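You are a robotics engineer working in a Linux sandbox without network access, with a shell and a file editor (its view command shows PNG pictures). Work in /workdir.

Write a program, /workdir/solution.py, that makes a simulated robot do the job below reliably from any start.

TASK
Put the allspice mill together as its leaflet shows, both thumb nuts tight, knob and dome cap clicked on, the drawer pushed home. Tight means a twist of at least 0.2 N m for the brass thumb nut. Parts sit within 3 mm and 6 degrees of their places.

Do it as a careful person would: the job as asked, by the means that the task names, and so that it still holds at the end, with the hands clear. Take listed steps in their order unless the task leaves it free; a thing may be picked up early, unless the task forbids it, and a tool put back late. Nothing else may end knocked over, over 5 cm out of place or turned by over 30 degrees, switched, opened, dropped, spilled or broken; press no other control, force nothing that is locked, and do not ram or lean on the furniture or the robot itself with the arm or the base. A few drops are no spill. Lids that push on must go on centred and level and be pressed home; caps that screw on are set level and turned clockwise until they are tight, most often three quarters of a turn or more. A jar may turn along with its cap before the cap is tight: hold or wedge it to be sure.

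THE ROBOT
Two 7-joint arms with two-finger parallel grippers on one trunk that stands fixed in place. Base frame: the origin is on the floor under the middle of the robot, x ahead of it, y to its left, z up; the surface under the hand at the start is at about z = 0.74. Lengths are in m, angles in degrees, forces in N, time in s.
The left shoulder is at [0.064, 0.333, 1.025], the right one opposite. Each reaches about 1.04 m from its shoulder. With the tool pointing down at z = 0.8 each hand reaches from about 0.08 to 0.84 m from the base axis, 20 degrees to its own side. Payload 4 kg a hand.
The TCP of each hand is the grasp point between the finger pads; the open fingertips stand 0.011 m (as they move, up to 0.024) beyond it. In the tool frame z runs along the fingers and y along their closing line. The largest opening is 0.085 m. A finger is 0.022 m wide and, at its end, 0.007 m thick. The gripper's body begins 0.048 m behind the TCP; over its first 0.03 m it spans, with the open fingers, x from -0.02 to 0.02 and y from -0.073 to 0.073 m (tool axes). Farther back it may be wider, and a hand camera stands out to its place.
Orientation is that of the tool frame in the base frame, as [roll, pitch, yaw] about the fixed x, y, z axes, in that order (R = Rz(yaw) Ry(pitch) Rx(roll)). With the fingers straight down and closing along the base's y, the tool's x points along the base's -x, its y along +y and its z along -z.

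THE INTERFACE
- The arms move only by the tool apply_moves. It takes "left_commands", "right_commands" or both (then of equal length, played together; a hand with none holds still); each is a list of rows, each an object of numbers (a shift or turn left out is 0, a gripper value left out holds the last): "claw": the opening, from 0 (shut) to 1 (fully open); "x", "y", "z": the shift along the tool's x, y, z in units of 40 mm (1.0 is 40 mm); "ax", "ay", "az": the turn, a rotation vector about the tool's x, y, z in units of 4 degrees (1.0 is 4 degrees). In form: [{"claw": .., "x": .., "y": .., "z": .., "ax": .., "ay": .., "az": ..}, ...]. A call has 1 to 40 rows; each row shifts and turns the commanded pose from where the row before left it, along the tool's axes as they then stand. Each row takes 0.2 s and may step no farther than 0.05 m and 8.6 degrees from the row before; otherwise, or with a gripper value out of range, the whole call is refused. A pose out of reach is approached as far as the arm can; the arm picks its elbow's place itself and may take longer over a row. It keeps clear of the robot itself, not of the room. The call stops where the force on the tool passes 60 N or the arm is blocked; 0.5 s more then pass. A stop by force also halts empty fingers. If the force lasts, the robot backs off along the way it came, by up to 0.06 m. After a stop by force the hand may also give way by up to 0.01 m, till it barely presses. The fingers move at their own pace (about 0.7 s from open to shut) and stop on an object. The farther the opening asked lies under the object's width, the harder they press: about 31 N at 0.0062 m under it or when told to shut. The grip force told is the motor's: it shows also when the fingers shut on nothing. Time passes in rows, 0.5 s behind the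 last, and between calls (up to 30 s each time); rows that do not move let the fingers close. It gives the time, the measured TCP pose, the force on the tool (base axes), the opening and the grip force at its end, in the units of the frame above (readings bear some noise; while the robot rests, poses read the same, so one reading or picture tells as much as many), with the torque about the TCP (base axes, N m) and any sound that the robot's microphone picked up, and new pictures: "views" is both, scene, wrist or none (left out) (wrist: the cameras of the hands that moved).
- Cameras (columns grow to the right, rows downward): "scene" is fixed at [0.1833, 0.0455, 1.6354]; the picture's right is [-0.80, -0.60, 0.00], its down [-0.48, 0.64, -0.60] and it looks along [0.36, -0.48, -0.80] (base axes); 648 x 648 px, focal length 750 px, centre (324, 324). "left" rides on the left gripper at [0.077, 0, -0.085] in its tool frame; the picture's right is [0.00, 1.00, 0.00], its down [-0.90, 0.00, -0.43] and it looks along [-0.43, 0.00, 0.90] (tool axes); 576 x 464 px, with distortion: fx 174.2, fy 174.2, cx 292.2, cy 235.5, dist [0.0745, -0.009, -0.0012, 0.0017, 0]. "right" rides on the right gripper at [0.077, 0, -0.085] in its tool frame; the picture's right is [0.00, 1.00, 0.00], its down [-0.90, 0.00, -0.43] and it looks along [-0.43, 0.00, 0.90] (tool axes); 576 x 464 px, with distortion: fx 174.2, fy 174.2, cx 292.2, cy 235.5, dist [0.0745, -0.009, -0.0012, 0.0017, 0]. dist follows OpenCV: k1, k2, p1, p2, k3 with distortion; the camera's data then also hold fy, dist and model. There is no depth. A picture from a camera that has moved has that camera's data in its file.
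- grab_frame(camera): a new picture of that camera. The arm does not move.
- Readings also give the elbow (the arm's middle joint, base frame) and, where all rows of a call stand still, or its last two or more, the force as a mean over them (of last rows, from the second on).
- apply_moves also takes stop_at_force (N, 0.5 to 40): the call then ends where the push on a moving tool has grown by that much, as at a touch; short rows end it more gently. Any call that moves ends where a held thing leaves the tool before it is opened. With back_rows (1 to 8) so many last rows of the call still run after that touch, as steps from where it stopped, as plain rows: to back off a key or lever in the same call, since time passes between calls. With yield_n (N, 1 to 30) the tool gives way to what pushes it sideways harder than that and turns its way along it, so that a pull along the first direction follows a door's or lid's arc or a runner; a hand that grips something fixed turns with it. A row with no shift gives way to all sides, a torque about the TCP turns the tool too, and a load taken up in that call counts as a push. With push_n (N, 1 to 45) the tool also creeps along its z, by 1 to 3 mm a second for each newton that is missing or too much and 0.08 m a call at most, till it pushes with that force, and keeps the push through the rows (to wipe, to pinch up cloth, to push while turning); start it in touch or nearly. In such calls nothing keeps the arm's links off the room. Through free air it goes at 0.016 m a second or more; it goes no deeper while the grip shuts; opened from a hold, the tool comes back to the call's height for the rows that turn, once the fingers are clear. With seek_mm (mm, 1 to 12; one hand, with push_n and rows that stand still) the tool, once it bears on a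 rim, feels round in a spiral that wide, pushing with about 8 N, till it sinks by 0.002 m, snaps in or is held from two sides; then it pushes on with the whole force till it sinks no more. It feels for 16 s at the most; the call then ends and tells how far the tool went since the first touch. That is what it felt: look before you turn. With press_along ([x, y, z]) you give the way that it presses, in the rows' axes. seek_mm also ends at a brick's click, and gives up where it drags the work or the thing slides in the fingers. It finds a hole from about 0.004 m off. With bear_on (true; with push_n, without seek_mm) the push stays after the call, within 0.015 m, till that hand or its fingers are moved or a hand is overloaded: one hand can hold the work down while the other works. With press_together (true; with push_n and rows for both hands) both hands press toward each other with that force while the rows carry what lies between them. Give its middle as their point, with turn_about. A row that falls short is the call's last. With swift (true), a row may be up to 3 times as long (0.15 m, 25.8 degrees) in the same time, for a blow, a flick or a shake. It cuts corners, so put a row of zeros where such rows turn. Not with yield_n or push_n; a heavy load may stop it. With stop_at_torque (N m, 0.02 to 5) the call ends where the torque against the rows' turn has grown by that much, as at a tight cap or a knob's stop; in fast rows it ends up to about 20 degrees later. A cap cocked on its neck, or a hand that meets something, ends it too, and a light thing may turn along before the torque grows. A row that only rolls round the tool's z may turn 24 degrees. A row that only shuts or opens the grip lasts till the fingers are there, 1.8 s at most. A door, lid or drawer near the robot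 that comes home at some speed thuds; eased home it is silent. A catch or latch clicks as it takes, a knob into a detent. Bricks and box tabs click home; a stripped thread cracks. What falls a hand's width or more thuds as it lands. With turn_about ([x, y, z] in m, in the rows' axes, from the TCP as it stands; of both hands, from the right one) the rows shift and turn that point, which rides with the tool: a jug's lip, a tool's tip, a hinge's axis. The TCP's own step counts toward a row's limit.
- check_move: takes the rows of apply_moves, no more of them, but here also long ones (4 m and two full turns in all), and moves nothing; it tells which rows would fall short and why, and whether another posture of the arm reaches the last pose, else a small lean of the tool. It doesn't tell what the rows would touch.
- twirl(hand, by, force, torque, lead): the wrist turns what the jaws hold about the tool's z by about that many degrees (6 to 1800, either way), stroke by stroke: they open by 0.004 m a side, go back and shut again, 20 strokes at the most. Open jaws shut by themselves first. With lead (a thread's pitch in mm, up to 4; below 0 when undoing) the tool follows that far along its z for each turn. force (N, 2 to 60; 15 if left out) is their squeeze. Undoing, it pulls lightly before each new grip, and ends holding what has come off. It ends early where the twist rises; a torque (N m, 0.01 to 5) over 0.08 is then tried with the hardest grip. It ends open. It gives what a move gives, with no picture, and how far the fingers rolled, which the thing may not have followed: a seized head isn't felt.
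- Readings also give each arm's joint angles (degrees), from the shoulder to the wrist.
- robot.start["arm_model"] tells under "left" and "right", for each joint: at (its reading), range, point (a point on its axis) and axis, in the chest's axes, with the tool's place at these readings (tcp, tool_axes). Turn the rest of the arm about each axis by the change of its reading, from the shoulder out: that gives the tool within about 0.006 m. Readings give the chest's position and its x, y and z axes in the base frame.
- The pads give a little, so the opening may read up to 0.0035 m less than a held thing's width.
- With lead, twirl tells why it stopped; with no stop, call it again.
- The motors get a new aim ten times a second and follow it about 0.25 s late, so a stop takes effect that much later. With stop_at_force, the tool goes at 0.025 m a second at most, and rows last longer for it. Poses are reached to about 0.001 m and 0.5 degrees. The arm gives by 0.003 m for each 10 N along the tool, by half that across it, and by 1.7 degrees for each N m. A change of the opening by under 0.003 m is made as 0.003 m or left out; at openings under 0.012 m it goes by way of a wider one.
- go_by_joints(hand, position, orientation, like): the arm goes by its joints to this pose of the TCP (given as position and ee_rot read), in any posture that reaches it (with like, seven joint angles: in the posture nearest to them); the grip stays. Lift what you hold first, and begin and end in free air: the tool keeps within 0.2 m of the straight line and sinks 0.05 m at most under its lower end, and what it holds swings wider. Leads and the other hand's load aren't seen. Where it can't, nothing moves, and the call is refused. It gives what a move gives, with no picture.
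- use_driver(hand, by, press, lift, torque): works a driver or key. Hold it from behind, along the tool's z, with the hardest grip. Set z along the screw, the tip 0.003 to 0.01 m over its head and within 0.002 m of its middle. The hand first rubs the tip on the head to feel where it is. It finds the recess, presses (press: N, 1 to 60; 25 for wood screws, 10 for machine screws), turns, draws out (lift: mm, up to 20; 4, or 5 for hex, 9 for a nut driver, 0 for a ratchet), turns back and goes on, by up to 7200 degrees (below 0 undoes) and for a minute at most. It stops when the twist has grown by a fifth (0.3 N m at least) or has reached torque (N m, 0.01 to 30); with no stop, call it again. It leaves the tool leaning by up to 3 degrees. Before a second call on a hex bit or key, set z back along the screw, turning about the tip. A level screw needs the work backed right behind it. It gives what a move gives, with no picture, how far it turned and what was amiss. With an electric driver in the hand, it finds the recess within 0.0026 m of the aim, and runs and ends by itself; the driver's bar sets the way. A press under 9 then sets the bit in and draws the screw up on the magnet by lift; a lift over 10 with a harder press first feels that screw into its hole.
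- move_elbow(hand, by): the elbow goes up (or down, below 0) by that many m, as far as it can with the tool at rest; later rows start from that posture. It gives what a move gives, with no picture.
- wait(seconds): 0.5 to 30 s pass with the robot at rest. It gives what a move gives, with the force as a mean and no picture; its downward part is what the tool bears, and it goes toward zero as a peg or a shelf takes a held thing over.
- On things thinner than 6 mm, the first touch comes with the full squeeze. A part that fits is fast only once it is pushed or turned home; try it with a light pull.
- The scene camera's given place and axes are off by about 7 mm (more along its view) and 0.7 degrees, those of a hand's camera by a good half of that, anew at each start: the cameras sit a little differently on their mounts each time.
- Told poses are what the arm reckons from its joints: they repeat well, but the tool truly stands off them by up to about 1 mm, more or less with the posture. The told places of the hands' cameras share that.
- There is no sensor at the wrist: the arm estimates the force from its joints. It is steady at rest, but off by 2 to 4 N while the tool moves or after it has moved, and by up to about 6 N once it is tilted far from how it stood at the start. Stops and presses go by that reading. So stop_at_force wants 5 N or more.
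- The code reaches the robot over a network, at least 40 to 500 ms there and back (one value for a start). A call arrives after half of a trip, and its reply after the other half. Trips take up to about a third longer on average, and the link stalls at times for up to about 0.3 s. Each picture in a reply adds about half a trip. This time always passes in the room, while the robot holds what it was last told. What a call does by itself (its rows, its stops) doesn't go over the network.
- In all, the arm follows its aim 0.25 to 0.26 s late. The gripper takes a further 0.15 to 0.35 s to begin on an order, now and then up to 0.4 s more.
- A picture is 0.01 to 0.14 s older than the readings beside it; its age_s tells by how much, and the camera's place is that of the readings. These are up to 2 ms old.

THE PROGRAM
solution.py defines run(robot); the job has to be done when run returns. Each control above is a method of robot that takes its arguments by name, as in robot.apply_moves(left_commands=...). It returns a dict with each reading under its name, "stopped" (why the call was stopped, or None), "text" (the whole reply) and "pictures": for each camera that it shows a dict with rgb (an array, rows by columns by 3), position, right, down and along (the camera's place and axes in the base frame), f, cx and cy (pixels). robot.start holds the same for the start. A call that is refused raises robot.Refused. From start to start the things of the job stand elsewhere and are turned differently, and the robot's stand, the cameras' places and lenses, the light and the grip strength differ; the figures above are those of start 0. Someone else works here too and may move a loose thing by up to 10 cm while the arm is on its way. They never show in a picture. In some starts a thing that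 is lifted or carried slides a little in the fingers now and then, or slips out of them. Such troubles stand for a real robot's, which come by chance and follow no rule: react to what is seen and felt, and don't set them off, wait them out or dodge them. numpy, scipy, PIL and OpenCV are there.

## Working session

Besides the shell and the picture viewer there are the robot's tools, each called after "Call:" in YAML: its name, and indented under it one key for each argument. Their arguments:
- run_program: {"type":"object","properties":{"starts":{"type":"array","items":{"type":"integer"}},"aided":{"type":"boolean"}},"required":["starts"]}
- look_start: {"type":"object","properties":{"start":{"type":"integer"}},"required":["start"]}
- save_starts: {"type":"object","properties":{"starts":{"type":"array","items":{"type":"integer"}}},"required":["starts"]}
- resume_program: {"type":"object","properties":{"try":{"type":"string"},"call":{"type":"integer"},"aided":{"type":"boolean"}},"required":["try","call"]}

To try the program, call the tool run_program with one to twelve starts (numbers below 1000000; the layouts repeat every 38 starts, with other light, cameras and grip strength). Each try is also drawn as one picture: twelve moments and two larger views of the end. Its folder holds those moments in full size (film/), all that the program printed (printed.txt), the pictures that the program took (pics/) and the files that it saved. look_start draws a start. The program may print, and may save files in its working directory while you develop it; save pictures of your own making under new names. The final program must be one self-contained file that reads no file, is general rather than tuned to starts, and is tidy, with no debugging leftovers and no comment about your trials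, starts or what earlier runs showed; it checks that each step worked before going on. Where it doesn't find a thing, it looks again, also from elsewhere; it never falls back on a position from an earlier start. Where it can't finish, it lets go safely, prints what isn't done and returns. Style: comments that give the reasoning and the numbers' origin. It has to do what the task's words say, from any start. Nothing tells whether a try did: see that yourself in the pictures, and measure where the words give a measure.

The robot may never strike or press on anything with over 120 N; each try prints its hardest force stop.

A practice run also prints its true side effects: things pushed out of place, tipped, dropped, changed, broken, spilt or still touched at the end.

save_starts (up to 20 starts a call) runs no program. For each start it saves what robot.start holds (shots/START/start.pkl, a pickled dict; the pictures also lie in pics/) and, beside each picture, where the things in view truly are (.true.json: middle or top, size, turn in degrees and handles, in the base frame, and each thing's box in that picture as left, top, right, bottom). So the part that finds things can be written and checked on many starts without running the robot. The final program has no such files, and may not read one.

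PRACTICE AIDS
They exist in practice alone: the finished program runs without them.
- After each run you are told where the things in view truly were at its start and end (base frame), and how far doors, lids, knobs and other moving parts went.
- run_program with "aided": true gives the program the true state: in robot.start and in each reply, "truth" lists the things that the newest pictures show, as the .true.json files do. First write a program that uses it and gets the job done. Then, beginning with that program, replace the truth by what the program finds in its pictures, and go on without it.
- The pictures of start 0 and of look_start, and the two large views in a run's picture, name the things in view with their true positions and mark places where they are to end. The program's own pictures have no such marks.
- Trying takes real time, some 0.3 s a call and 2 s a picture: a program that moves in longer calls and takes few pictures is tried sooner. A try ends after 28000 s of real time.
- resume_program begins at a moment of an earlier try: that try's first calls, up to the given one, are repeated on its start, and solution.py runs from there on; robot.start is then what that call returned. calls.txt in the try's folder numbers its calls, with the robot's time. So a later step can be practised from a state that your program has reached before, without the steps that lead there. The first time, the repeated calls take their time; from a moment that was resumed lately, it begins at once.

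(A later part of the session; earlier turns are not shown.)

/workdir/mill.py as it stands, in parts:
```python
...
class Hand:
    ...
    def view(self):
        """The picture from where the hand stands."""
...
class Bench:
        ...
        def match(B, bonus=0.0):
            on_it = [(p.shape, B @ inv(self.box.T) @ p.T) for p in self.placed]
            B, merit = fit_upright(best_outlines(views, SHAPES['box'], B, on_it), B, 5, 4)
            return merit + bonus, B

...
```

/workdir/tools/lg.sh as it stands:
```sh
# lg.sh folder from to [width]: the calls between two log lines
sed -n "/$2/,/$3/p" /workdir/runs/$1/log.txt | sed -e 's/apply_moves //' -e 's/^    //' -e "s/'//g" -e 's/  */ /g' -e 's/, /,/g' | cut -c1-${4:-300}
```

```bash
cd /workdir && cat > tools/lt.py <<'E'
# lt.py folder t0 t1 [flags: j=joints, t=torque, n=no calls]: compact log between two clock times
import sys,re
f,t0,t1=sys.argv[1],float(sys.argv[2]),float(sys.argv[3]); fl=sys.argv[4] if len(sys.argv)>4 else ''
for l in open(f'/workdir/runs/{f}/log.txt'):
    m=re.match(r'\s*(#\d+ )?(\d+\.?\d*) ',l)
    if not m or not t0<=float(m[2])<=t1 or (m[1] and 'n' in fl) or "['heard" in l or 'STATE' in l: continue
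    l=re.sub(r'\s+',' ',l.strip()).replace('apply_moves ','').replace("'",'').replace(', ',',').replace('[ ','[').replace('{views: wrist}','').replace('{}','').replace('stop_at_force: ','sf').replace('; the commanded pose is now the measured one','')
    if 'j' not in fl: l=re.sub(r' J \[.*?\]','',l)
    if 't' not in fl: l=re.sub(r' T \[.*?\]','',l)
    print(re.sub(r' +',' ',l)[:260])
E
python3 tools/lt.py 020_start86 94 103; echo; python3 tools/lt.py 020_start56 452 565; for s in 76 78 64 84 56 69 89 90 63 60 86 62; do echo -n "$s: "; grep -A1 -E "n=1 claw=(30|0|47|14|16) " runs/020_start$s/log.txt | grep claw | sed -E 's/.* w ([0-9.]+) ([0-9.]+) .*/\1:\2/' | head -6 | tr '\n' ' '; echo; done
```

```text
94 spot spindle True merit 0.50 moved [-0.02 0.14] -0.0 tool yaw 133 tilt -0
#32 96.9 n=11 {sf6} -> [706.8 -218. 855.7] [-179.9,0.1,-47.1] F [-0.7,0.1,-0.8] w 0.0239 0.1
#33 98.6 n=5 {sf6} -> [707. -219.1 839.1] [-179.9,0.1,-47.1] F [-0.4,-0.3,-1.0] w 0.0239 0.2
#34 100.1 n=1 claw=0 -> [707. -219.1 839.3] [-179.9,0.1,-47.1] F [-0.13,-0.23,-1.02] w 0.008 36.0
#35 101.7 n=11 -> [706.7 -219. 981.2] [-180.0,0.0,-47.1] F [-1.4,-0.4,-0.3] w 0.0 27.5 stopped in row 5: the held thing left the tool
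102 TROUBLE the spindle slipped out of the fingers

#101 455.9 n=18 claw=42 -> [760.1 -712.4 822.9] [179.9,-19.9,-29.9] F [1.0,-1.3,2.7] w 0.0424 0.1
456 spot nut True merit 0.86 moved [0.26 -0.05] 0.0 tool yaw 150 tilt -20
#102 459.1 n=11 {sf6} -> [760.6 -713.1 782.1] [179.9,-20.2,-29.9] F [0.4,-1.1,2.5] w 0.0424 0.1
#103 460.8 n=5 {sf6} -> [759.1 -713. 767.1] [-180.0,-19.7,-30.0] F [0.5,-1.6,2.9] w 0.0424 0.0
#104 462.1 n=1 claw=16 -> [759.2 -712.9 767.3] [180.0,-19.8,-30.0] F [0.58,-1.62,3.2] w 0.0163 0.0
#105 463.5 n=1 claw=42 -> [759.2 -712.9 767.3] [180.0,-19.8,-30.0] F [0.6,-1.63,3.21] w 0.0424 0.1
#106 464.6 n=2 -> [758.5 -713.1 822.6] [179.9,-19.7,-30.0] F [1.0,-1.2,-0.4] w 0.0424 0.0
465 TROUBLE the nut wasnt gripped
#107 465.9 n=1 claw=42 -> [760.6 -712.7 823.2] [-179.5,-20.4,-30.1] F [0.4,-1.5,1.0] w 0.0424 0.0
466 spot nut False merit -0.37 moved [0. 0.] 0.0 tool yaw 150 tilt -20 truth [697. -696. 747.] foot 740 yaw -71.0 tilt 0
#108 470.6 n=19 claw=85 -> [662.3 -641.9 959.2] [179.9,-0.4,-128.2] F [-0.51,-1.75,1.29] w 0.0852 0.0
#109 474.9 n=18 claw=85 -> [654.6 -656.4 959.5] [-179.7,0.1,-28.6] F [-0.6,0.22,0.24] w 0.0852 0.1
#110 479.3 n=18 claw=85 -> [647.3 -671.4 960. ] [179.9,0.2,71.6] F [-1.13,-0.48,1.82] w 0.0852 0.1
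#111 485.2 n=20 claw=42 -> [697.4 -696.2 821.8] [-179.8,-9.7,-45.0] F [1.27,-1.38,0.65] w 0.0424 0.1
485 spot nut True merit 0.83 moved [-0. -0.23] 0.0 tool yaw 135 tilt -10
#112 488.3 n=11 {sf6} -> [696.6 -695.7 781.7] [-179.8,-10.1,-45.0] F [-0.3,-0.9,1.0] w 0.0424 0.1
#113 490.0 n=5 {sf6} -> [697.5 -695.2 767.7] [179.7,-10.2,-44.9] F [0.9,-1.4,1.0] w 0.0424 0.0
#114 491.4 n=1 claw=16 -> [697.9 -695.9 767.2] [179.7,-10.2,-44.9] F [1.21,-1.36,0.68] w 0.026 31.8
#115 493.2 n=14 -> [695.2 -695.2 959.4] [179.7,-10.2,-44.9] F [-0.4,-1.9,2.3] w 0.0163 0.1 stopped in row 6: the held thing left the tool
493 TROUBLE the nut slipped out of the fingers
#116 498.7 n=23 claw=85 -> [419.4 -89.4 990.3] [180.0,0.1,90.0] F [1.0,-1.7,2.3] w 0.0852 0.1
#117 500.9 n=7 claw=85 -> [420.5 -180.4 989.3] [180.0,0.1,90.0] F [-0.5,0.1,-0.39] w 0.0852 0.1
#118 503.1 n=7 claw=85 -> [419.6 -270.1 989.1] [179.9,-0.2,90.0] F [0.22,0.38,1.25] w 0.0852 0.2
#119 505.3 n=7 claw=85 -> [420.3 -360.5 990.3] [-179.8,0.1,90.1] F [1.38,-0.14,-0.73] w 0.0852 0.2
#120 507.5 n=7 claw=85 -> [419.4 -449.2 989.6] [-179.8,0.2,90.1] F [0.88,-1.1,0.05] w 0.0852 0.0
#121 509.7 n=7 claw=85 -> [420.1 -540.8 988.6] [179.8,-0.3,90.1] F [0.62,0.25,1.47] w 0.0852 0.0
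#122 511.9 n=7 claw=85 -> [419.1 -629.7 990.5] [179.8,-0.1,89.6] F [1.49,-1.17,0.43] w 0.0852 0.0
#123 514.1 n=7 claw=85 -> [420.8 -720.3 990.3] [-179.8,0.1,90.3] F [1.81,-0.6,1.43] w 0.0852 0.1
#124 516.9 n=10 claw=85 -> [625.8 -662.5 989.5] [-180.0,0.1,60.1] F [-0.2,-0.9,2.0] w 0.0852 0.1
#125 519.1 n=7 claw=85 -> [666. -580.6 989.6] [179.9,0.0,67.8] F [0.4,-1.8,-0.2] w 0.0852 0.1
#126 521.3 n=7 claw=85 -> [694.6 -494.1 989.9] [179.9,-0.1,76.0] F [2.4,-2.0,0.8] w 0.0852 0.1
#127 523.4 n=7 claw=85 -> [710.2 -403.5 989.7] [-179.9,0.1,83.9] F [0.54,-1.72,-0.44] w 0.0852 0.0
#128 525.7 n=7 claw=85 -> [712.6 -312.2 990.1] [-179.9,0.0,92.0] F [0.68,-1.38,2.09] w 0.0852 0.0
#129 527.9 n=7 claw=85 -> [703.5 -221.5 989.8] [179.8,0.1,99.9] F [-0.59,-1.1,0.8] w 0.0852 0.1
#130 530.1 n=7 claw=85 -> [680.8 -133.2 989.8] [-179.9,-0.3,108.0] F [-0.31,-2.66,0.92] w 0.0852 0.1
#131 532.3 n=7 claw=85 -> [647.2 -48.1 989.6] [-179.9,0.1,116.2] F [1.9,-0.71,1.12] w 0.0852 0.0
532 mount [1.54 4.37 -4.1 0.16 0.11 -0.41] table 739.7 bias [-0.25 0.59 0.03] cpu 32
532 13 box 568,-458,123; burr 569,-459,123; spindle 569,-458,-57; hopper 569,-458,-42; bridge 569,-458,123; nut 540,-414,123; cap 670,-560,0; knob 464,-485,0; ring 617,-550,0; bush 607,-139,0; nut 733,-629,0; drawer 453,-305,124; crank 530,-750,-168;
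#132 550.8 n=24 claw=42 -> [732.9 -630.4 821.4] [-180.0,-10.3,-15.2] F [-0.7,-1.8,0.2] w 0.042 0.1
551 spot nut True merit 0.78 moved [1.36 -1.09] 0.0 tool yaw 165 tilt -10
#133 553.8 n=11 {sf6} -> [734.5 -629.8 781.9] [-179.8,-9.8,-14.7] F [0.4,-0.7,1.5] w 0.042 0.1
#134 556.2 n=5 {sf6} -> [735.3 -630. 767.6] [-180.0,-10.2,-15.2] F [0.8,-1.7,1.5] w 0.042 0.1
#135 557.5 n=1 claw=16 -> [735.2 -630. 767.5] [-180.0,-10.2,-15.2] F [0.67,-1.75,1.58] w 0.0252 31.8
#136 561.0 n=13 -> [597.5 -501.4 926.5] [179.7,-10.1,-12.4] F [1.4,-1.0,0.4] w 0.0252 30.9
561 hold nut 1 kept [-0.1 0. -0.1] slid [-3.9 7.1 -4. ] gain 0.05 w 25.2 yaw 168 tilt -10 TRUE [-1.7 0. 1.4] tilt 179 (thought 0) SLID
561 box q 0.72 [1.55 0.2 ] 0.13
#137 562.1 n=1 -> [598.9 -501.7 912. ] [-179.8,-10.2,-12.5] F [0.9,-2.8,1.2] w 0.0252 31.4
#138 563.4 n=3 {sf6} -> [600. -501.4 902.9] [-179.8,-10.2,-12.0] F [0.5,-1.6,1.5] w 0.0252 31.6
#139 564.6 n=3 {sf6} -> [599.1 -501.6 894.7] [-179.8,-10.2,-12.0] F [1.0,-1.0,0.8] w 0.0252 31.2
565 sink nut True calls 3 off (box frame) [0.1 0.2 -0.8]
76: 0.0399:23.3 0.0081:25.8 0.0564:24.3 0.024:24.6 0.0252:22.5 0.0261:24.2 
78: 0.04:24.2 0.0079:26.9 0.056:23.0 0.0239:27.2 0.0256:24.4 0.0256:25.0 
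64: 0.03:0.1 0.056:0.1 0.04:19.3 0.008:20.4 
84: 0.0261:23.3 0.0399:25.4 0.0081:26.8 0.0564:24.7 0.024:26.4 0.0261:24.6 
56: 0.04:34.7 0.0079:37.8 0.0569:34.1 0.024:37.3 0.026:34.1 0.0163:0.0 
69: 0.04:32.2 0.0079:34.6 0.0563:31.6 
89: 0.0401:25.8 0.0082:28.2 0.0568:26.4 0.0241:27.1 0.0258:25.9 0.0255:24.7 
90: 0.04:31.8 0.008:36.0 0.0568:34.5 0.0239:34.1 0.026:32.7 0.0253:29.4 
63: 0.0402:26.8 0.0082:28.9 0.0569:27.7 0.0242:28.5 0.0257:25.6 0.0257:26.1 
60: 0.04:32.3 0.0081:34.8 0.0568:34.3 0.0241:33.5 0.0261:32.2 0.0252:28.0 
86: 0.0401:32.3 0.008:36.0 
62: 0.0402:37.5 0.0082:42.9 0.0468:0.0 0.0729:0.1 0.0569:38.5 0.0242:40.6 
```

```bash
cd /workdir && for s in 76 89 78 63; do echo "== $s"; grep -E '^    #.* twirl' runs/020_start$s/log.txt | head -13 | sed -E 's/^ *(#[0-9]+ [0-9.]+) twirl.*-> \[ *[-0-9.]+ +[-0-9.]+ +([0-9.]+)\].* T (\[[^]]*\]).* J \[[^]]*\]/\1 z\2 \3/' | cut -c1-250; done
```

```text
== 76
#78 253.4 z892.5 [-0.16, -0.07, -0.02] fingers rolled: 790.0 | strokes: 5
#80 326.4 z892.1 [0.1, 0.07, -0.1] fingers rolled: 900.0 | strokes: 6
#82 399.0 z891.1 [-0.1, 0.05, 0.08] fingers rolled: 720.0 | strokes: 6
#84 443.0 z891.4 [-0.03, -0.43, 0.0] fingers rolled: 290.0 | strokes: 4 | stopped: the twist at the wrist rose to the torque asked for
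#86 502.7 z891.4 [0.16, -0.08, -0.08] fingers rolled: 479.0 | strokes: 5 | stopped: the twist at the wrist rose to the torque asked for
    #102 594.4 twirl n=0  {'hand': 'right', 'by': 1800, 'force': 20, 'torque': 0.35, 'lead': 1} -> [ 656.6 -319.3  893. ] [-179.7, -0.3, -177.7] F [0.34, 0.56, 0.56] T [-0.01, 0.06, 0.0] w 0.0387 0.0 J [  20   50   40   66  -31   75 -159] fingers rol
#104 655.0 z892.1 [-0.08, 0.06, -0.09] fingers rolled: 720.0 | strokes: 5
#106 722.5 z889.5 [-0.07, -0.24, -0.08] fingers rolled: 598.0 | strokes: 6 | stopped: the twist at the wrist rose to the torque asked for
#108 758.9 z918.3 [-0.2, -0.22, 0.02] stopped: the force on the tool changed by as much as was asked; the commanded pose is now the measured one | fingers rolled: 110.0 | strokes: 2
#110 763.0 z923.1 [-0.48, 0.14, 0.07] fingers rolled: 0.0 | strokes: 0 | stopped: the jaws are shut, and hold nothing
#112 766.2 z923.2 [-0.03, 0.12, 0.07] fingers rolled: 0.0 | strokes: 0 | stopped: the jaws are shut, and hold nothing
#114 769.4 z923.2 [-0.04, 0.12, 0.07] fingers rolled: 0.0 | strokes: 0 | stopped: the jaws are shut, and hold nothing
#116 772.5 z923.2 [-0.25, 0.07, 0.09] fingers rolled: 0.0 | strokes: 0 | stopped: the jaws are shut, and hold nothing
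== 89
#78 263.3 z892.2 [-0.08, -0.11, 0.14] fingers rolled: 780.0 | strokes: 5
#80 337.0 z889.8 [-0.21, -0.13, 0.07] fingers rolled: 890.0 | strokes: 6
#82 407.0 z888.4 [0.07, -0.18, 0.1] fingers rolled: 650.0 | strokes: 6 | stopped: the twist at the wrist rose to the torque asked for
#84 468.7 z890.1 [0.23, -0.18, 0.03] fingers rolled: 600.0 | strokes: 4
#86 533.3 z890.1 [0.11, -0.13, 0.0] fingers rolled: 720.0 | strokes: 5
#88 577.5 z889.8 [0.03, -0.24, 0.04] fingers rolled: 238.0 | strokes: 4 | stopped: the twist at the wrist rose to the torque asked for
#90 641.3 z889.6 [0.09, -0.17, 0.12] fingers rolled: 538.0 | strokes: 6 | stopped: the twist at the wrist rose to the torque asked for
#106 731.2 z893.9 [0.01, -0.01, 0.12] fingers rolled: 790.0 | strokes: 5
#108 791.5 z891.8 [0.1, -0.08, 0.18] fingers rolled: 720.0 | strokes: 5
#110 853.7 z890.7 [0.07, -0.29, 0.05] fingers rolled: 720.0 | strokes: 5
#112 924.2 z890.2 [0.31, -0.03, 0.13] fingers rolled: 507.0 | strokes: 7 | stopped: the twist at the wrist rose to the torque asked for
#114 993.2 z890.8 [0.03, -0.1, 0.17] fingers rolled: 681.0 | strokes: 6 | stopped: the twist at the wrist rose to the torque asked for
== 78
#80 263.6 z892.7 [-0.01, 0.12, -0.07] fingers rolled: 970.0 | strokes: 6
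#82 323.7 z891.8 [-0.01, 0.21, -0.08] fingers rolled: 710.0 | strokes: 5
#84 386.9 z889.9 [0.03, -0.08, -0.11] fingers rolled: 720.0 | strokes: 5
#86 447.9 z889.1 [-0.13, -0.21, -0.07] fingers rolled: 541.0 | strokes: 6
#88 513.2 z889.8 [0.08, 0.15, -0.14] fingers rolled: 429.0 | strokes: 6
#90 576.3 z889.9 [-0.12, 0.12, -0.06] fingers rolled: 453.0 | strokes: 7
#92 639.1 z888.8 [-0.06, 0.06, 0.0] fingers rolled: 620.0 | strokes: 8
#94 700.8 z900.1 [-0.03, 0.0, -0.15] fingers rolled: 180.0 | strokes: 2 | stopped: the grip shut on nothing
#100 779.9 z896.7 [-0.13, 0.13, -0.1] fingers rolled: 433.0 | strokes: 8
    #102 843.8 twirl n=0  {'hand': 'right', 'by': 1800, 'force': 20, 'torque': 0.35, 'lead': 1} -> [ 658.7 -421.3  897. ] [180.0, 0.3, 170.7] F [1.04, 0.37, -0.76] T [0.04, 0.07, -0.04] w 0.0389 0.0 J [  10   51   42   64  -33   76 -161] fingers roll
#104 907.0 z900.3 [-0.16, 0.13, -0.05] fingers rolled: 360.0 | strokes: 4 | stopped: the grip shut on nothing
#106 910.0 z900.2 [-0.12, 0.07, -0.09] fingers rolled: 0.0 | strokes: 0 | stopped: the jaws are shut, and hold nothing
#108 913.0 z900.3 [-0.08, 0.08, -0.12] fingers rolled: 0.0 | strokes: 0 | stopped: the jaws are shut, and hold nothing
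== 63
#105 338.1 z893.4 [-0.14, 0.12, -0.07] fingers rolled: 840.0 | strokes: 6
#107 398.0 z892.2 [-0.12, 0.15, 0.02] fingers rolled: 720.0 | strokes: 5
#109 475.7 z890.7 [-0.34, 0.02, 0.09] fingers rolled: 685.0 | strokes: 7
#111 492.3 z890.9 [-0.19, 0.24, 0.02] fingers rolled: 58.0 | strokes: 2 | stopped: the twist at the wrist rose to the torque asked for
    #113 519.6 twirl n=0  {'hand': 'right', 'by': 1800, 'force': 20, 'torque': 0.35, 'lead': 1} -> [ 702.5 -421.4  891. ] [-180.0, 0.1, -10.4] F [1.06, 1.68, -0.62] T [-0.28, 0.04, 0.11] w 0.0382 0.0 J [-8 54  1 48 -1 78 -2] fingers rolled: 152.0 | s
#129 610.7 z893.8 [-0.23, 0.09, 0.06] fingers rolled: 850.0 | strokes: 6
#131 671.0 z892.3 [-0.24, 0.21, 0.07] fingers rolled: 720.0 | strokes: 5
#133 752.0 z891.8 [-0.28, 0.17, 0.01] fingers rolled: 685.0 | strokes: 7
#135 764.5 z891.8 [-0.17, 0.24, 0.08] fingers rolled: 2.0 | strokes: 2 | stopped: the twist at the wrist rose to the torque asked for
#137 840.6 z891.5 [-0.37, 0.16, 0.07] fingers rolled: 546.0 | strokes: 8
    #139 903.0 twirl n=0  {'hand': 'right', 'by': 1800, 'force': 20, 'torque': 0.35, 'lead': 1} -> [ 604.1 -386.6  892. ] [-179.8, 0.0, 160.7] F [0.57, 0.76, 0.54] T [-0.25, 0.0, 0.03] w 0.0382 0.0 J [  20   46   49   79  -36   70 -167] fingers rolle
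#141 980.3 z890.8 [-0.41, -0.01, 0.04] fingers rolled: 568.0 | strokes: 6 | stopped: the twist at the wrist rose to the torque asked for
#143 1029.6 z891.6 [-0.28, 0.01, 0.08] fingers rolled: 389.0 | strokes: 5 | stopped: the twist at the wrist rose to the torque asked for
```

```bash
cd /workdir && python3 tools/lt.py 020_start84 1874 1892; echo; python3 tools/lt.py 020_start62 776 797; echo; python3 tools/lt.py 020_start60 840 858; echo; python3 tools/lt.py 020_start63 1080 1093
```

```text
#240 1878.0 n=18 -> [569.2 -389.7 967.2] [179.7,-10.6,-98.3] F [0.26,0.12,1.37] w 0.0249 25.2
1878 hold knob 1 kept [0.2 -0. -0.1] slid [0.7 -0.7 -1.2] gain 0.00 w 24.9 yaw 82 tilt -11 TRUE [0.2 0.2 -0.4] tilt 0 (thought 0)
1878 box q 0.73 [0.42 -0.4 ] 0.17
#241 1878.9 n=1 -> [568.4 -391.3 960.4] [-179.7,-10.1,-98.3] F [0.7,0.0,0.3] w 0.0249 25.0
#242 1880.2 n=3 {sf6} -> [568.9 -390.6 952.5] [-179.8,-10.6,-98.3] F [-0.4,-0.7,1.3] w 0.0249 25.0
#243 1882.0 n=6 {sf6} -> [568.7 -391.3 933.9] [179.8,-10.6,-98.7] F [0.5,-1.3,0.9] w 0.0249 25.4
1882 sink knob True calls 3 off (box frame) [-0.3 0.1 -1.2]
#244 1884.2 n=8 {sf15} -> [569.7 -391.6 927.5] [180.0,-10.5,-98.8] F [1.9,-1.0,10.6] w 0.0249 25.6
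#245 1886.5 n=8 {sf22} -> [568.7 -396.9 915.5] [-179.9,-10.9,-99.1] F [-0.8,-7.6,11.7] w 0.0243 23.1
#246 1888.7 n=8 {sf30} -> [570. -397.4 906.6] [-179.8,-10.8,-99.1] F [-1.4,-9.5,15.5] w 0.0243 23.3
#247 1890.3 n=5 -> [568.6 -390.5 942.4] [179.8,-10.6,-98.7] F [0.4,0.1,-1.6] w 0.0243 22.5
#248 1891.2 n=1 -> [571.3 -389.1 966.3] [-179.8,-10.6,-98.3] F [0.1,0.3,-0.7] w 0.0243 23.2
1891 hold knob 1 kept [0.3 0. -0. ] slid [-1.7 10.3 -3.1] gain 0.18 w 24.3 yaw 82 tilt -11 TRUE [7. -0.2 -12.2] tilt 69 (thought 0) SLID

#156 777.0 n=1 claw=15 -> [754.4 -519.7 773.1] [179.9,-9.8,-59.9] F [0.61,-0.66,-0.36] w 0.0242 42.3
#157 781.7 n=19 -> [493.7 -193. 966.7] [-179.9,-9.7,-67.2] F [0.07,0.96,-1.76] w 0.0242 42.4
782 hold knob 1 kept [0.8 0.1 0.2] slid [0.5 0.6 0.6] gain 0.00 w 24.2 yaw 113 tilt -10 TRUE [0.4 -0.6 -0.1] tilt 0 (thought 0)
782 box q 0.74 [0.51 -0.03] -0.13
#158 782.9 n=1 -> [492.5 -194.6 955. ] [180.0,-9.7,-66.7] F [0.9,1.7,-1.3] w 0.0242 42.3
#159 784.4 n=3 {sf6} -> [493.6 -191.8 946.5] [179.9,-9.7,-66.8] F [0.8,0.3,-2.0] w 0.0242 42.1
#160 786.4 n=6 {sf6} -> [493.5 -194.5 927.9] [179.7,-9.3,-67.3] F [2.1,1.5,-2.9] w 0.0242 42.5
786 sink knob True calls 3 off (box frame) [-0.4 -1. -1.4]
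#161 788.7 n=8 {sf15} -> [494.5 -192.9 920.5] [179.5,-9.3,-67.2] F [3.0,1.8,9.7] w 0.0246 42.7
#162 791.1 n=8 {sf22} -> [495.7 -192.8 915.6] [179.7,-9.1,-67.3] F [0.3,2.1,21.0] w 0.025 42.4
#163 793.5 n=8 {sf30} -> [496.2 -193.6 906.7] [179.3,-9.5,-67.2] F [-0.4,1.2,31.3] w 0.025 42.9
#164 795.1 n=4 -> [493.2 -195.5 931.7] [180.0,-9.5,-67.3] F [0.4,0.8,-2.4] w 0.0246 41.3
#165 796.1 n=1 -> [491.9 -192.9 966.3] [179.9,-9.6,-66.8] F [1.1,1.0,0.2] w 0.0246 41.5
796 hold knob 1 kept [-0.3 -0. -0. ] slid [0. -3.8 -9.3] gain 0.24 w 24.6 yaw 113 tilt -10 TRUE [0.9 0.1 -10.6] tilt 8 (thought 0) SLID

#193 843.0 n=40 claw=74 -> [450.5 -306.7 897.6] [-180.0,-0.2,-157.5] F [0.0,1.1,0.9] w 0.0745 0.0
#194 844.0 n=2 -> [450.5 -307. 828.6] [-180.0,-0.1,-157.5] F [0.4,-0.2,0.6] w 0.0745 0.0
844 spot drawer True merit 0.75 moved [-0.33 -0.13] 0.1 tool yaw 22 tilt -0
#195 846.9 n=11 {sf6} -> [451.2 -307.1 788.3] [-180.0,-0.1,-157.5] F [0.2,0.2,0.8] w 0.0745 0.2
#196 848.5 n=5 {sf6} -> [450.6 -307.9 773. ] [-180.0,-0.1,-157.5] F [0.3,1.2,0.3] w 0.0745 0.1
#197 849.8 n=1 claw=48 -> [450.6 -307.9 773.1] [180.0,0.0,-157.4] F [0.29,1.23,0.39] w 0.058 33.0
#198 857.2 n=34 -> [766.8 -279.9 790.2] [-179.7,-0.3,3.5] F [0.9,0.9,1.8] w 0.058 33.2
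857 hold drawer 1 kept [0.5 -0. 0.5] slid [-0.6 -0.3 -9.1] gain 0.43 w 58.0 yaw 184 tilt -0 TRUE [-1.2 0.2 -5.2] tilt 9 (thought 0) SLID

#168 1084.1 n=37 claw=36 -> [647.4 -288.2 820.8] [179.9,0.1,108.9] F [0.0,0.2,1.1] w 0.0359 0.1
1084 spot crank True merit 0.58 moved [0.47 -0.76] -0.2 tool yaw 289 tilt 0
#169 1087.0 n=11 {sf6} -> [647. -287.7 781.4] [179.9,0.1,109.4] F [-0.9,1.8,-0.8] w 0.0359 0.0
#170 1088.7 n=5 {sf6} -> [648.2 -289.1 773. ] [-179.8,-0.3,108.9] F [-0.7,1.3,0.5] w 0.0359 0.0 stopped in row 5: the force on the tool changed by as much as was asked; the commanded pose now lies on the rows line,as far along as the tool got
#171 1090.0 n=3 {sf6} -> [648.7 -289. 773. ] [-179.8,-0.3,108.9] F [-0.3,0.8,-0.3] w 0.0359 0.0 stopped in row 3: the force on the tool changed by as much as was asked; the commanded pose now lies on the rows line,as far along as the tool got
#172 1090.8 n=1 claw=36 -> [648.7 -289. 773. ] [-179.8,-0.3,108.9] F [-0.23,0.86,-0.13] w 0.0359 0.1
#173 1091.8 n=2 -> [647. -288.9 827. ] [-179.8,-0.3,108.9] F [1.1,0.7,-0.7] w 0.0359 0.1
1092 TROUBLE the crank wasnt gripped
#174 1092.7 n=1 claw=36 -> [648.1 -288.3 822. ] [-180.0,0.1,108.9] F [0.2,0.6,1.1] w 0.0359 0.0
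1093 spot crank True merit 0.57 moved [-0.16 -0.11] 0.2 tool yaw 289 tilt 0
```

```bash
cd /workdir && for s in 76 89 90 60; do echo "== $s"; t=$(grep -m1 "sink knob" runs/020_start$s/log.txt | cut -d' ' -f1); grep -m1 "part crank" runs/020_start$s/log.txt; python3 tools/lt.py 020_start$s $((t-5)) $((t+12)) | sed -e 's/the force on the tool changed.*got/FORCE/' | cut -c1-170 | grep -v "box q"; done; for s in 84 62; do grep -m1 "part crank" runs/020_start$s/log.txt; done; ls runs/020_start62/z*knob* runs/020_start84/z*knob* | head -30 | tr '\n' ' '
```

```text
== 76
1250 part crank q 0.57 [ -0.1   0.8 149.7  -0.    4.2   4.2] truth [ 656. -408.  897.] foot 883 yaw -88.0 tilt 5
#200 1264.2 n=12 -> [652.4 -444.9 966. ] [-179.9,0.0,-47.2] F [-0.26,1.88,-0.08] w 0.0249 23.7
1264 hold knob 1 kept [-0.2 -0.1 0. ] slid [0. -0.3 -0. ] gain 0.01 w 24.9 yaw 133 tilt 0 TRUE [0. 0.4 -1.4] tilt 1 (thought 0)
#201 1265.5 n=1 -> [657. -444.3 947.1] [180.0,-0.6,-47.3] F [1.1,1.8,-1.0] w 0.0249 24.0
#202 1266.8 n=3 {sf6} -> [657.9 -444.5 939.5] [179.9,-0.3,-46.9] F [-1.4,1.5,0.6] w 0.0249 23.8
#203 1268.8 n=6 {sf6} -> [657.9 -444.9 921.6] [-180.0,-0.3,-47.0] F [0.3,1.0,3.3] w 0.0249 23.9
1269 sink knob True calls 3 off (box frame) [0.5 0.3 0. ]
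#204 1271.1 n=8 {sf15} -> [658.7 -445.4 914.8] [-179.7,-0.7,-47.0] F [-0.1,0.5,10.4] w 0.0249 23.9
#205 1273.5 n=8 {sf22} -> [660.4 -445.3 907.8] [-179.2,-0.7,-47.0] F [0.9,0.0,15.3] w 0.0243 22.9 heard: snap
#206 1275.7 n=7 {sf15} -> [651.7 -445.5 908.5] [-179.3,-1.0,-47.3] F [2.4,-1.9,11.0] w 0.0243 23.0
#207 1277.9 n=1 claw=41 -> [651.7 -446.3 910.7] [-179.2,-1.2,-47.4] F [0.26,0.14,1.49] w 0.0411 0.1
#208 1279.0 n=1 -> [649.2 -442.6 939.2] [179.9,-0.5,-47.3] F [-1.2,1.5,0.8] w 0.0417 0.0
1279 part knob q 0.50 [73.1 7.6 149.2 0. 0. 90. ] truth [659. -444. 903.] foot 887 yaw 1.0 tilt 7
== 89
1077 part crank q 0.52 [  0.1   0.  149.8   0.    0.9  -1.2] truth [ 648. -392.  898.] foot 887 yaw -91.0 tilt 2
#152 1093.0 n=13 -> [647.7 -426.3 967.7] [179.8,-0.2,-60.0] F [-0.63,0.05,1.15] w 0.0248 24.9
1093 hold knob 1 kept [-0.1 0.1 -0.3] slid [-0.5 0.8 -0.3] gain 0.00 w 24.8 yaw 120 tilt -0 TRUE [-0.3 -0.5 -0.7] tilt 1 (thought 0)
#153 1094.2 n=1 -> [648.1 -427.5 952.9] [-179.6,0.0,-60.5] F [-2.0,0.2,0.9] w 0.0248 25.2
#154 1095.8 n=4 {sf6} -> [646.8 -427.6 943.6] [179.9,-0.1,-60.5] F [-0.8,1.6,1.4] w 0.0248 25.9
#155 1097.8 n=6 {sf6} -> [646.5 -428.4 925.3] [179.9,-0.2,-60.0] F [-0.5,0.0,2.4] w 0.0248 25.0
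1098 sink knob True calls 3 off (box frame) [0.6 -0.4 -1.3]
#156 1100.1 n=8 {sf15} -> [646.4 -429.1 918.2] [-179.9,-0.3,-60.0] F [0.0,-0.4,7.3] w 0.0248 25.2
#157 1102.5 n=8 {sf22} -> [648.1 -429.4 912.1] [-179.5,-0.6,-60.0] F [-1.5,-0.6,16.3] w 0.0245 25.0 heard: snap
#158 1103.9 n=3 {sf15} -> [647.6 -429.2 912.5] [-179.8,-0.8,-60.2] F [-0.3,-2.4,12.5] w 0.0245 25.4
#159 1106.5 n=1 claw=41 -> [647.4 -428.9 915.9] [-179.9,-0.9,-60.2] F [-0.26,0.81,0.04] w 0.0415 0.2
#160 1107.5 n=1 -> [646.5 -426.7 943.3] [180.0,-0.5,-60.2] F [0.1,0.0,-1.0] w 0.0415 0.0
1108 part knob q 0.34 [74.2 -0.7 153.5 0. 0. 90. ] truth [648. -429. 902.] foot 887 yaw 162.0 tilt 6
== 90
714 part crank q 0.56 [  3.3   0.5 149.9  -0.   -6.3   0.5] truth [ 652. -556.  896.] foot 883 yaw -91.0 tilt 5
#155 726.2 n=14 -> [650.2 -590.8 966. ] [-179.8,-0.4,-90.8] F [-0.71,-0.18,0.74] w 0.0248 32.2
726 hold knob 1 kept [-0.2 0.1 -0.1] slid [-0.7 0.8 0.1] gain 0.00 w 24.8 yaw 89 tilt -0 TRUE [0.3 -0.7 -1. ] tilt 0 (thought 0)
#156 727.1 n=1 -> [650.1 -592.3 961.3] [179.8,0.0,-91.3] F [0.1,0.5,1.5] w 0.0248 32.1
#157 728.5 n=4 {sf6} -> [650.3 -592.5 951.4] [-179.8,-0.3,-91.8] F [-0.8,0.3,2.8] w 0.0248 32.7
#158 730.3 n=6 {sf6} -> [650.4 -591.7 933.5] [179.8,0.0,-91.3] F [-0.1,-0.3,0.8] w 0.0248 32.2
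730 sink knob True calls 3 off (box frame) [-0.6 -0.1 -1.4]
#159 732.4 n=8 {sf15} -> [650.2 -592. 923. ] [179.8,0.1,-91.3] F [0.2,-1.2,3.2] w 0.0248 32.4
#160 734.6 n=8 {sf22} -> [651.2 -593.3 916.3] [-179.8,-0.2,-91.3] F [-0.5,-3.1,11.2] w 0.0248 31.9
#161 736.8 n=8 {sf30} -> [652. -594.2 912.1] [-179.4,-0.4,-91.3] F [-0.6,-2.5,20.2] w 0.0248 32.2 heard: snap
#162 738.1 n=4 {sf15} -> [648.5 -593.7 912.6] [-179.4,-0.7,-91.5] F [0.8,-4.8,16.1] w 0.0248 31.9
#163 740.5 n=1 claw=41 -> [649.4 -593.2 916. ] [-179.3,-1.0,-91.3] F [0.26,-1.08,0.81] w 0.0412 0.2
#164 741.5 n=1 -> [647.4 -589.7 940.8] [-179.9,-0.3,-91.3] F [0.3,-1.9,0.7] w 0.0412 0.1
742 part knob q 0.17 [72.8 1.1 162.5 0. 0. 135. ] truth [650. -593. 903.] foot 887 yaw -127.0 tilt 5
== 60
770 part crank q 0.64 [ -0.5   0.  149.8   0.    4.7   0.4] truth [ 606. -255.  896.] foot 883 yaw 94.0 tilt 5
#168 782.4 n=15 -> [603.5 -219.1 966. ] [-179.9,0.0,-116.3] F [0.52,0.24,0.11] w 0.0249 31.9
782 hold knob 1 kept [0.9 -0. 0.3] slid [1.3 -0.5 0.3] gain -0.02 w 24.9 yaw 64 tilt -0 TRUE [0.9 0.1 -0.5] tilt 0 (thought 0)
#169 783.3 n=1 -> [603.3 -218.2 947.8] [-180.0,0.4,-115.9] F [-0.3,0.7,0.3] w 0.0249 31.5
#170 784.5 n=3 {sf6} -> [604.4 -217.4 938. ] [179.9,0.4,-116.4] F [0.5,0.7,0.5] w 0.0249 31.8
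#171 786.3 n=6 {sf6} -> [604.7 -217.1 923.2] [-179.9,0.4,-116.4] F [1.3,0.9,4.2] w 0.0249 32.2
786 sink knob True calls 3 off (box frame) [0.6 -0.9 1.4]
#172 788.4 n=8 {sf15} -> [605. -216.8 915.8] [-179.6,0.6,-116.4] F [-0.4,1.3,12.0] w 0.0249 31.8
#173 790.6 n=8 {sf22} -> [607.3 -216.6 908.7] [-179.2,0.9,-116.3] F [1.4,1.9,16.9] w 0.0249 31.0 heard: snap
#174 792.0 n=4 {sf15} -> [603.4 -217.3 909.3] [-179.2,0.9,-115.9] F [0.7,3.2,13.8] w 0.0249 30.6
#175 794.5 n=1 claw=41 -> [603.3 -217.4 912.6] [-179.4,1.0,-115.9] F [0.01,-0.08,0.67] w 0.0412 0.0
#176 795.2 n=1 -> [600.8 -219. 940.3] [-179.8,0.5,-115.9] F [0.2,0.0,-0.7] w 0.0412 0.1
795 part knob q 0.74 [72.7 0.2 148.6 -0. -0. -90. ] truth [604. -218. 903.] foot 887 yaw 71.0 tilt 6
1862 part crank q 0.47 [  0.8  -1.  149.9  -0.   -6.3   2.7] truth [ 565. -424.  897.] foot 886 yaw 84.0 tilt 3
764 part crank q 0.63 [  1.    0.1 149.9   0.   -1.3  -0.2] truth [ 464. -215.  896.] foot 883 yaw 38.0 tilt 5
runs/020_start62/z032_spot_knob.jpg runs/020_start62/z033_hold_knob.jpg runs/020_start62/z034_hold_knob.jpg runs/020_start62/z035_hold_knob.jpg runs/020_start62/z036_hold_knob.jpg runs/020_start62/z037_hold_knob.jpg runs/020_start62/z038_hold_knob.jpg runs/020_start62/z039_hold_knob.jpg runs/020_start62/z040_hold_knob.jpg runs/020_start62/z041_hold_knob.jpg runs/020_start62/z042_spot_knob.jpg runs/020_start84/z033_spot_knob.jpg runs/020_start84/z034_hold_knob.jpg runs/020_start84/z035_hold_knob.jpg runs/020_start84/z036_hold_knob.jpg runs/020_start84/z037_hold_knob.jpg runs/020_start84/z038_hold_knob.jpg runs/020_start84/z039_hold_knob.jpg runs/020_start84/z040_hold_knob.jpg runs/020_start84/z041_hold_knob.jpg runs/020_start84/z042_spot_knob.jpg 
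```

```bash
cd /workdir
python3 tools/lt.py 020_start63 55 101 | sed -e 's/the force on the tool changed.*got/FORCE/' | cut -c1-150; echo; python3 tools/lt.py 020_start76 1312 1356 | sed -e 's/the force on the tool changed.*got/FORCE/' | cut -c1-150; sed -n '30,32p' runs/020_start76/calls.txt | cut -c1-300
```

```text
#21 74.2 n=21 claw=64 -> [710.9 -454.6 884.2] [179.7,0.1,-32.7] F [0.1,2.1,0.2] w 0.0644 0.0
74 spot box True merit 0.66 moved [-0.45 -0.71] -0.1 tool yaw 147 tilt 0
#22 77.5 n=12 {sf6} -> [710.8 -454.4 841.6] [-179.8,0.2,-32.6] F [1.8,0.5,1.4] w 0.064 0.0
#23 79.8 n=5 {sf6} -> [711.1 -454.4 827.6] [-179.8,-0.3,-33.1] F [1.1,0.4,1.8] w 0.064 0.1
#24 81.0 n=1 claw=38 -> [711.5 -454.3 829.3] [179.9,-0.3,-33.1] F [0.7,0.8,3.33] w 0.0488 29.1
#25 85.6 n=22 {sf30} -> [645.4 -401.8 831.5] [179.7,0.5,-33.2] F [2.8,0.6,2.0] w 0.0339 0.2 stopped in row 20: the held thing left the tool
#26 86.6 n=1 claw=64 -> [645.4 -401.7 831.1] [179.7,-0.2,-33.2] F [1.24,0.93,1.1] w 0.0644 0.0
#27 87.6 n=2 -> [644.8 -401.6 885.8] [179.7,-0.3,-33.2] F [1.7,0.5,0.1] w 0.0644 0.0
#28 91.1 n=14 claw=85 -> [642.9 -412.2 925.8] [-179.8,0.2,-106.7] F [0.93,1.62,0.51] w 0.085 0.1
#29 95.3 n=18 claw=85 -> [653.8 -403.6 924.1] [179.8,0.3,-6.5] F [0.24,0.37,0.61] w 0.085 0.2
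#30 99.5 n=18 claw=85 -> [644.5 -391.6 925.6] [179.9,-0.2,93.5] F [1.45,0.69,-0.3] w 0.085 0.1
100 TROUBLE the box isnt where it was dragged to
100 box way 0 (array([-20.,30.]),np.float64(-9.641854018492923e-16)) [drawer] cpu 0.5

#224 1312.6 n=1 claw=48 -> [444.3 -457.2 774. ] [-180.0,-20.0,-120.8] F [-1.51,0.95,-0.83] w 0.0579 22.8
#225 1317.9 n=23 -> [496.1 -365.4 786. ] [-179.9,-19.9,-2.3] F [-1.0,-0.1,0.2] w 0.0579 23.7
1318 hold drawer 1 kept [0.3 -0.2 -0.2] slid [0.3 -0.3 -0.3] gain 0.00 w 57.9 yaw 178 tilt -20 TRUE [1.7 0.3 -0.4] tilt 0 (thought 0)
1318 box q 0.62 [0.06 0.82] 0.11
#226 1319.1 n=1 -> [496.5 -364.6 786.5] [180.0,-19.9,-2.4] F [-0.6,0.3,-1.1] w 0.0579 23.0
#227 1320.7 n=4 {sf6} -> [506.2 -365.7 786. ] [-179.6,-20.5,-2.0] F [-0.7,0.3,-0.8] w 0.0579 23.4
#228 1324.6 n=16 {sf6} -> [566. -367.1 786.4] [-179.5,-20.0,-2.2] F [-0.4,0.0,-1.2] w 0.0579 23.4
1325 sink drawer True calls 3 off (box frame) [-0.4 0.6 -0.1]
#229 1325.9 n=1 claw=74 -> [566. -366.6 786.4] [-179.5,-20.0,-2.2] F [-0.3,0.54,-0.98] w 0.0741 0.0
#230 1327.0 n=2 -> [565.9 -367.1 836.7] [-179.6,-20.1,-2.2] F [-1.2,1.0,-0.4] w 0.0741 0.0
1327 box q 0.62 [-0.48 -0.95] -0.16
1327 part drawer q 0.63 [-0.6 -55. 12.7 0. 0. 0. ] truth [600. -369. 772.] foot 752 yaw -92.0 tilt 0
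#231 1330.5 n=12 claw=0 -> [513.1 -365.4 831.7] [179.9,-20.1,-1.9] F [-1.7,0.6,-1.4] w 0.0 21.1
#232 1333.7 n=12 {sf6} -> [512.8 -365.9 787.8] [179.8,-20.1,-2.5] F [-0.6,1.3,-0.3] w 0.0 21.0
#233 1337.0 n=13 {sf8} -> [553.7 -368.2 785.2] [-179.5,-19.1,-2.7] F [-5.7,0.8,1.8] w 0.0 15.7
#234 1337.9 n=1 -> [534.4 -367.5 786.6] [-179.5,-19.8,-2.7] F [0.8,2.0,0.2] w 0.0 20.9
#235 1339.2 n=2 -> [533.7 -367.3 846.8] [-179.5,-20.0,-2.7] F [-1.6,1.3,-0.7] w 0.0 21.2
1339 TROUBLE the drawer isnt home
#236 1342.0 n=10 claw=0 -> [512.8 -365.8 833.3] [179.9,-19.7,-1.9] F [-0.1,0.4,0.2] w 0.0 21.1
#237 1345.4 n=13 {sf6} -> [512. -366.1 786.5] [179.7,-20.1,-2.4] F [-0.4,1.4,0.4] w 0.0 21.2
#238 1349.0 n=13 {sf8} -> [553.1 -368.1 786.3] [-179.8,-19.7,-2.5] F [-1.4,1.8,-1.7] w 0.0 15.8 stopped in row 13: FORCE
#239 1350.7 n=3 {sf8} -> [553.2 -367.8 786.8] [179.9,-19.6,-2.5] F [-1.1,1.2,-0.6] w 0.0 16.5 stopped in row 3: FORCE
#240 1352.3 n=1 -> [528.8 -366.9 786.1] [-179.7,-20.2,-2.6] F [0.0,-0.4,0.4] w 0.0 21.2
#241 1353.5 n=2 -> [528.7 -366.9 846.6] [-179.8,-20.3,-2.6] F [1.1,-0.4,-0.5] w 0.0 21.0
1354 end cpu 34
30 94.1 s apply_moves
31 97.0 s apply_moves
32 100.1 s apply_moves
```

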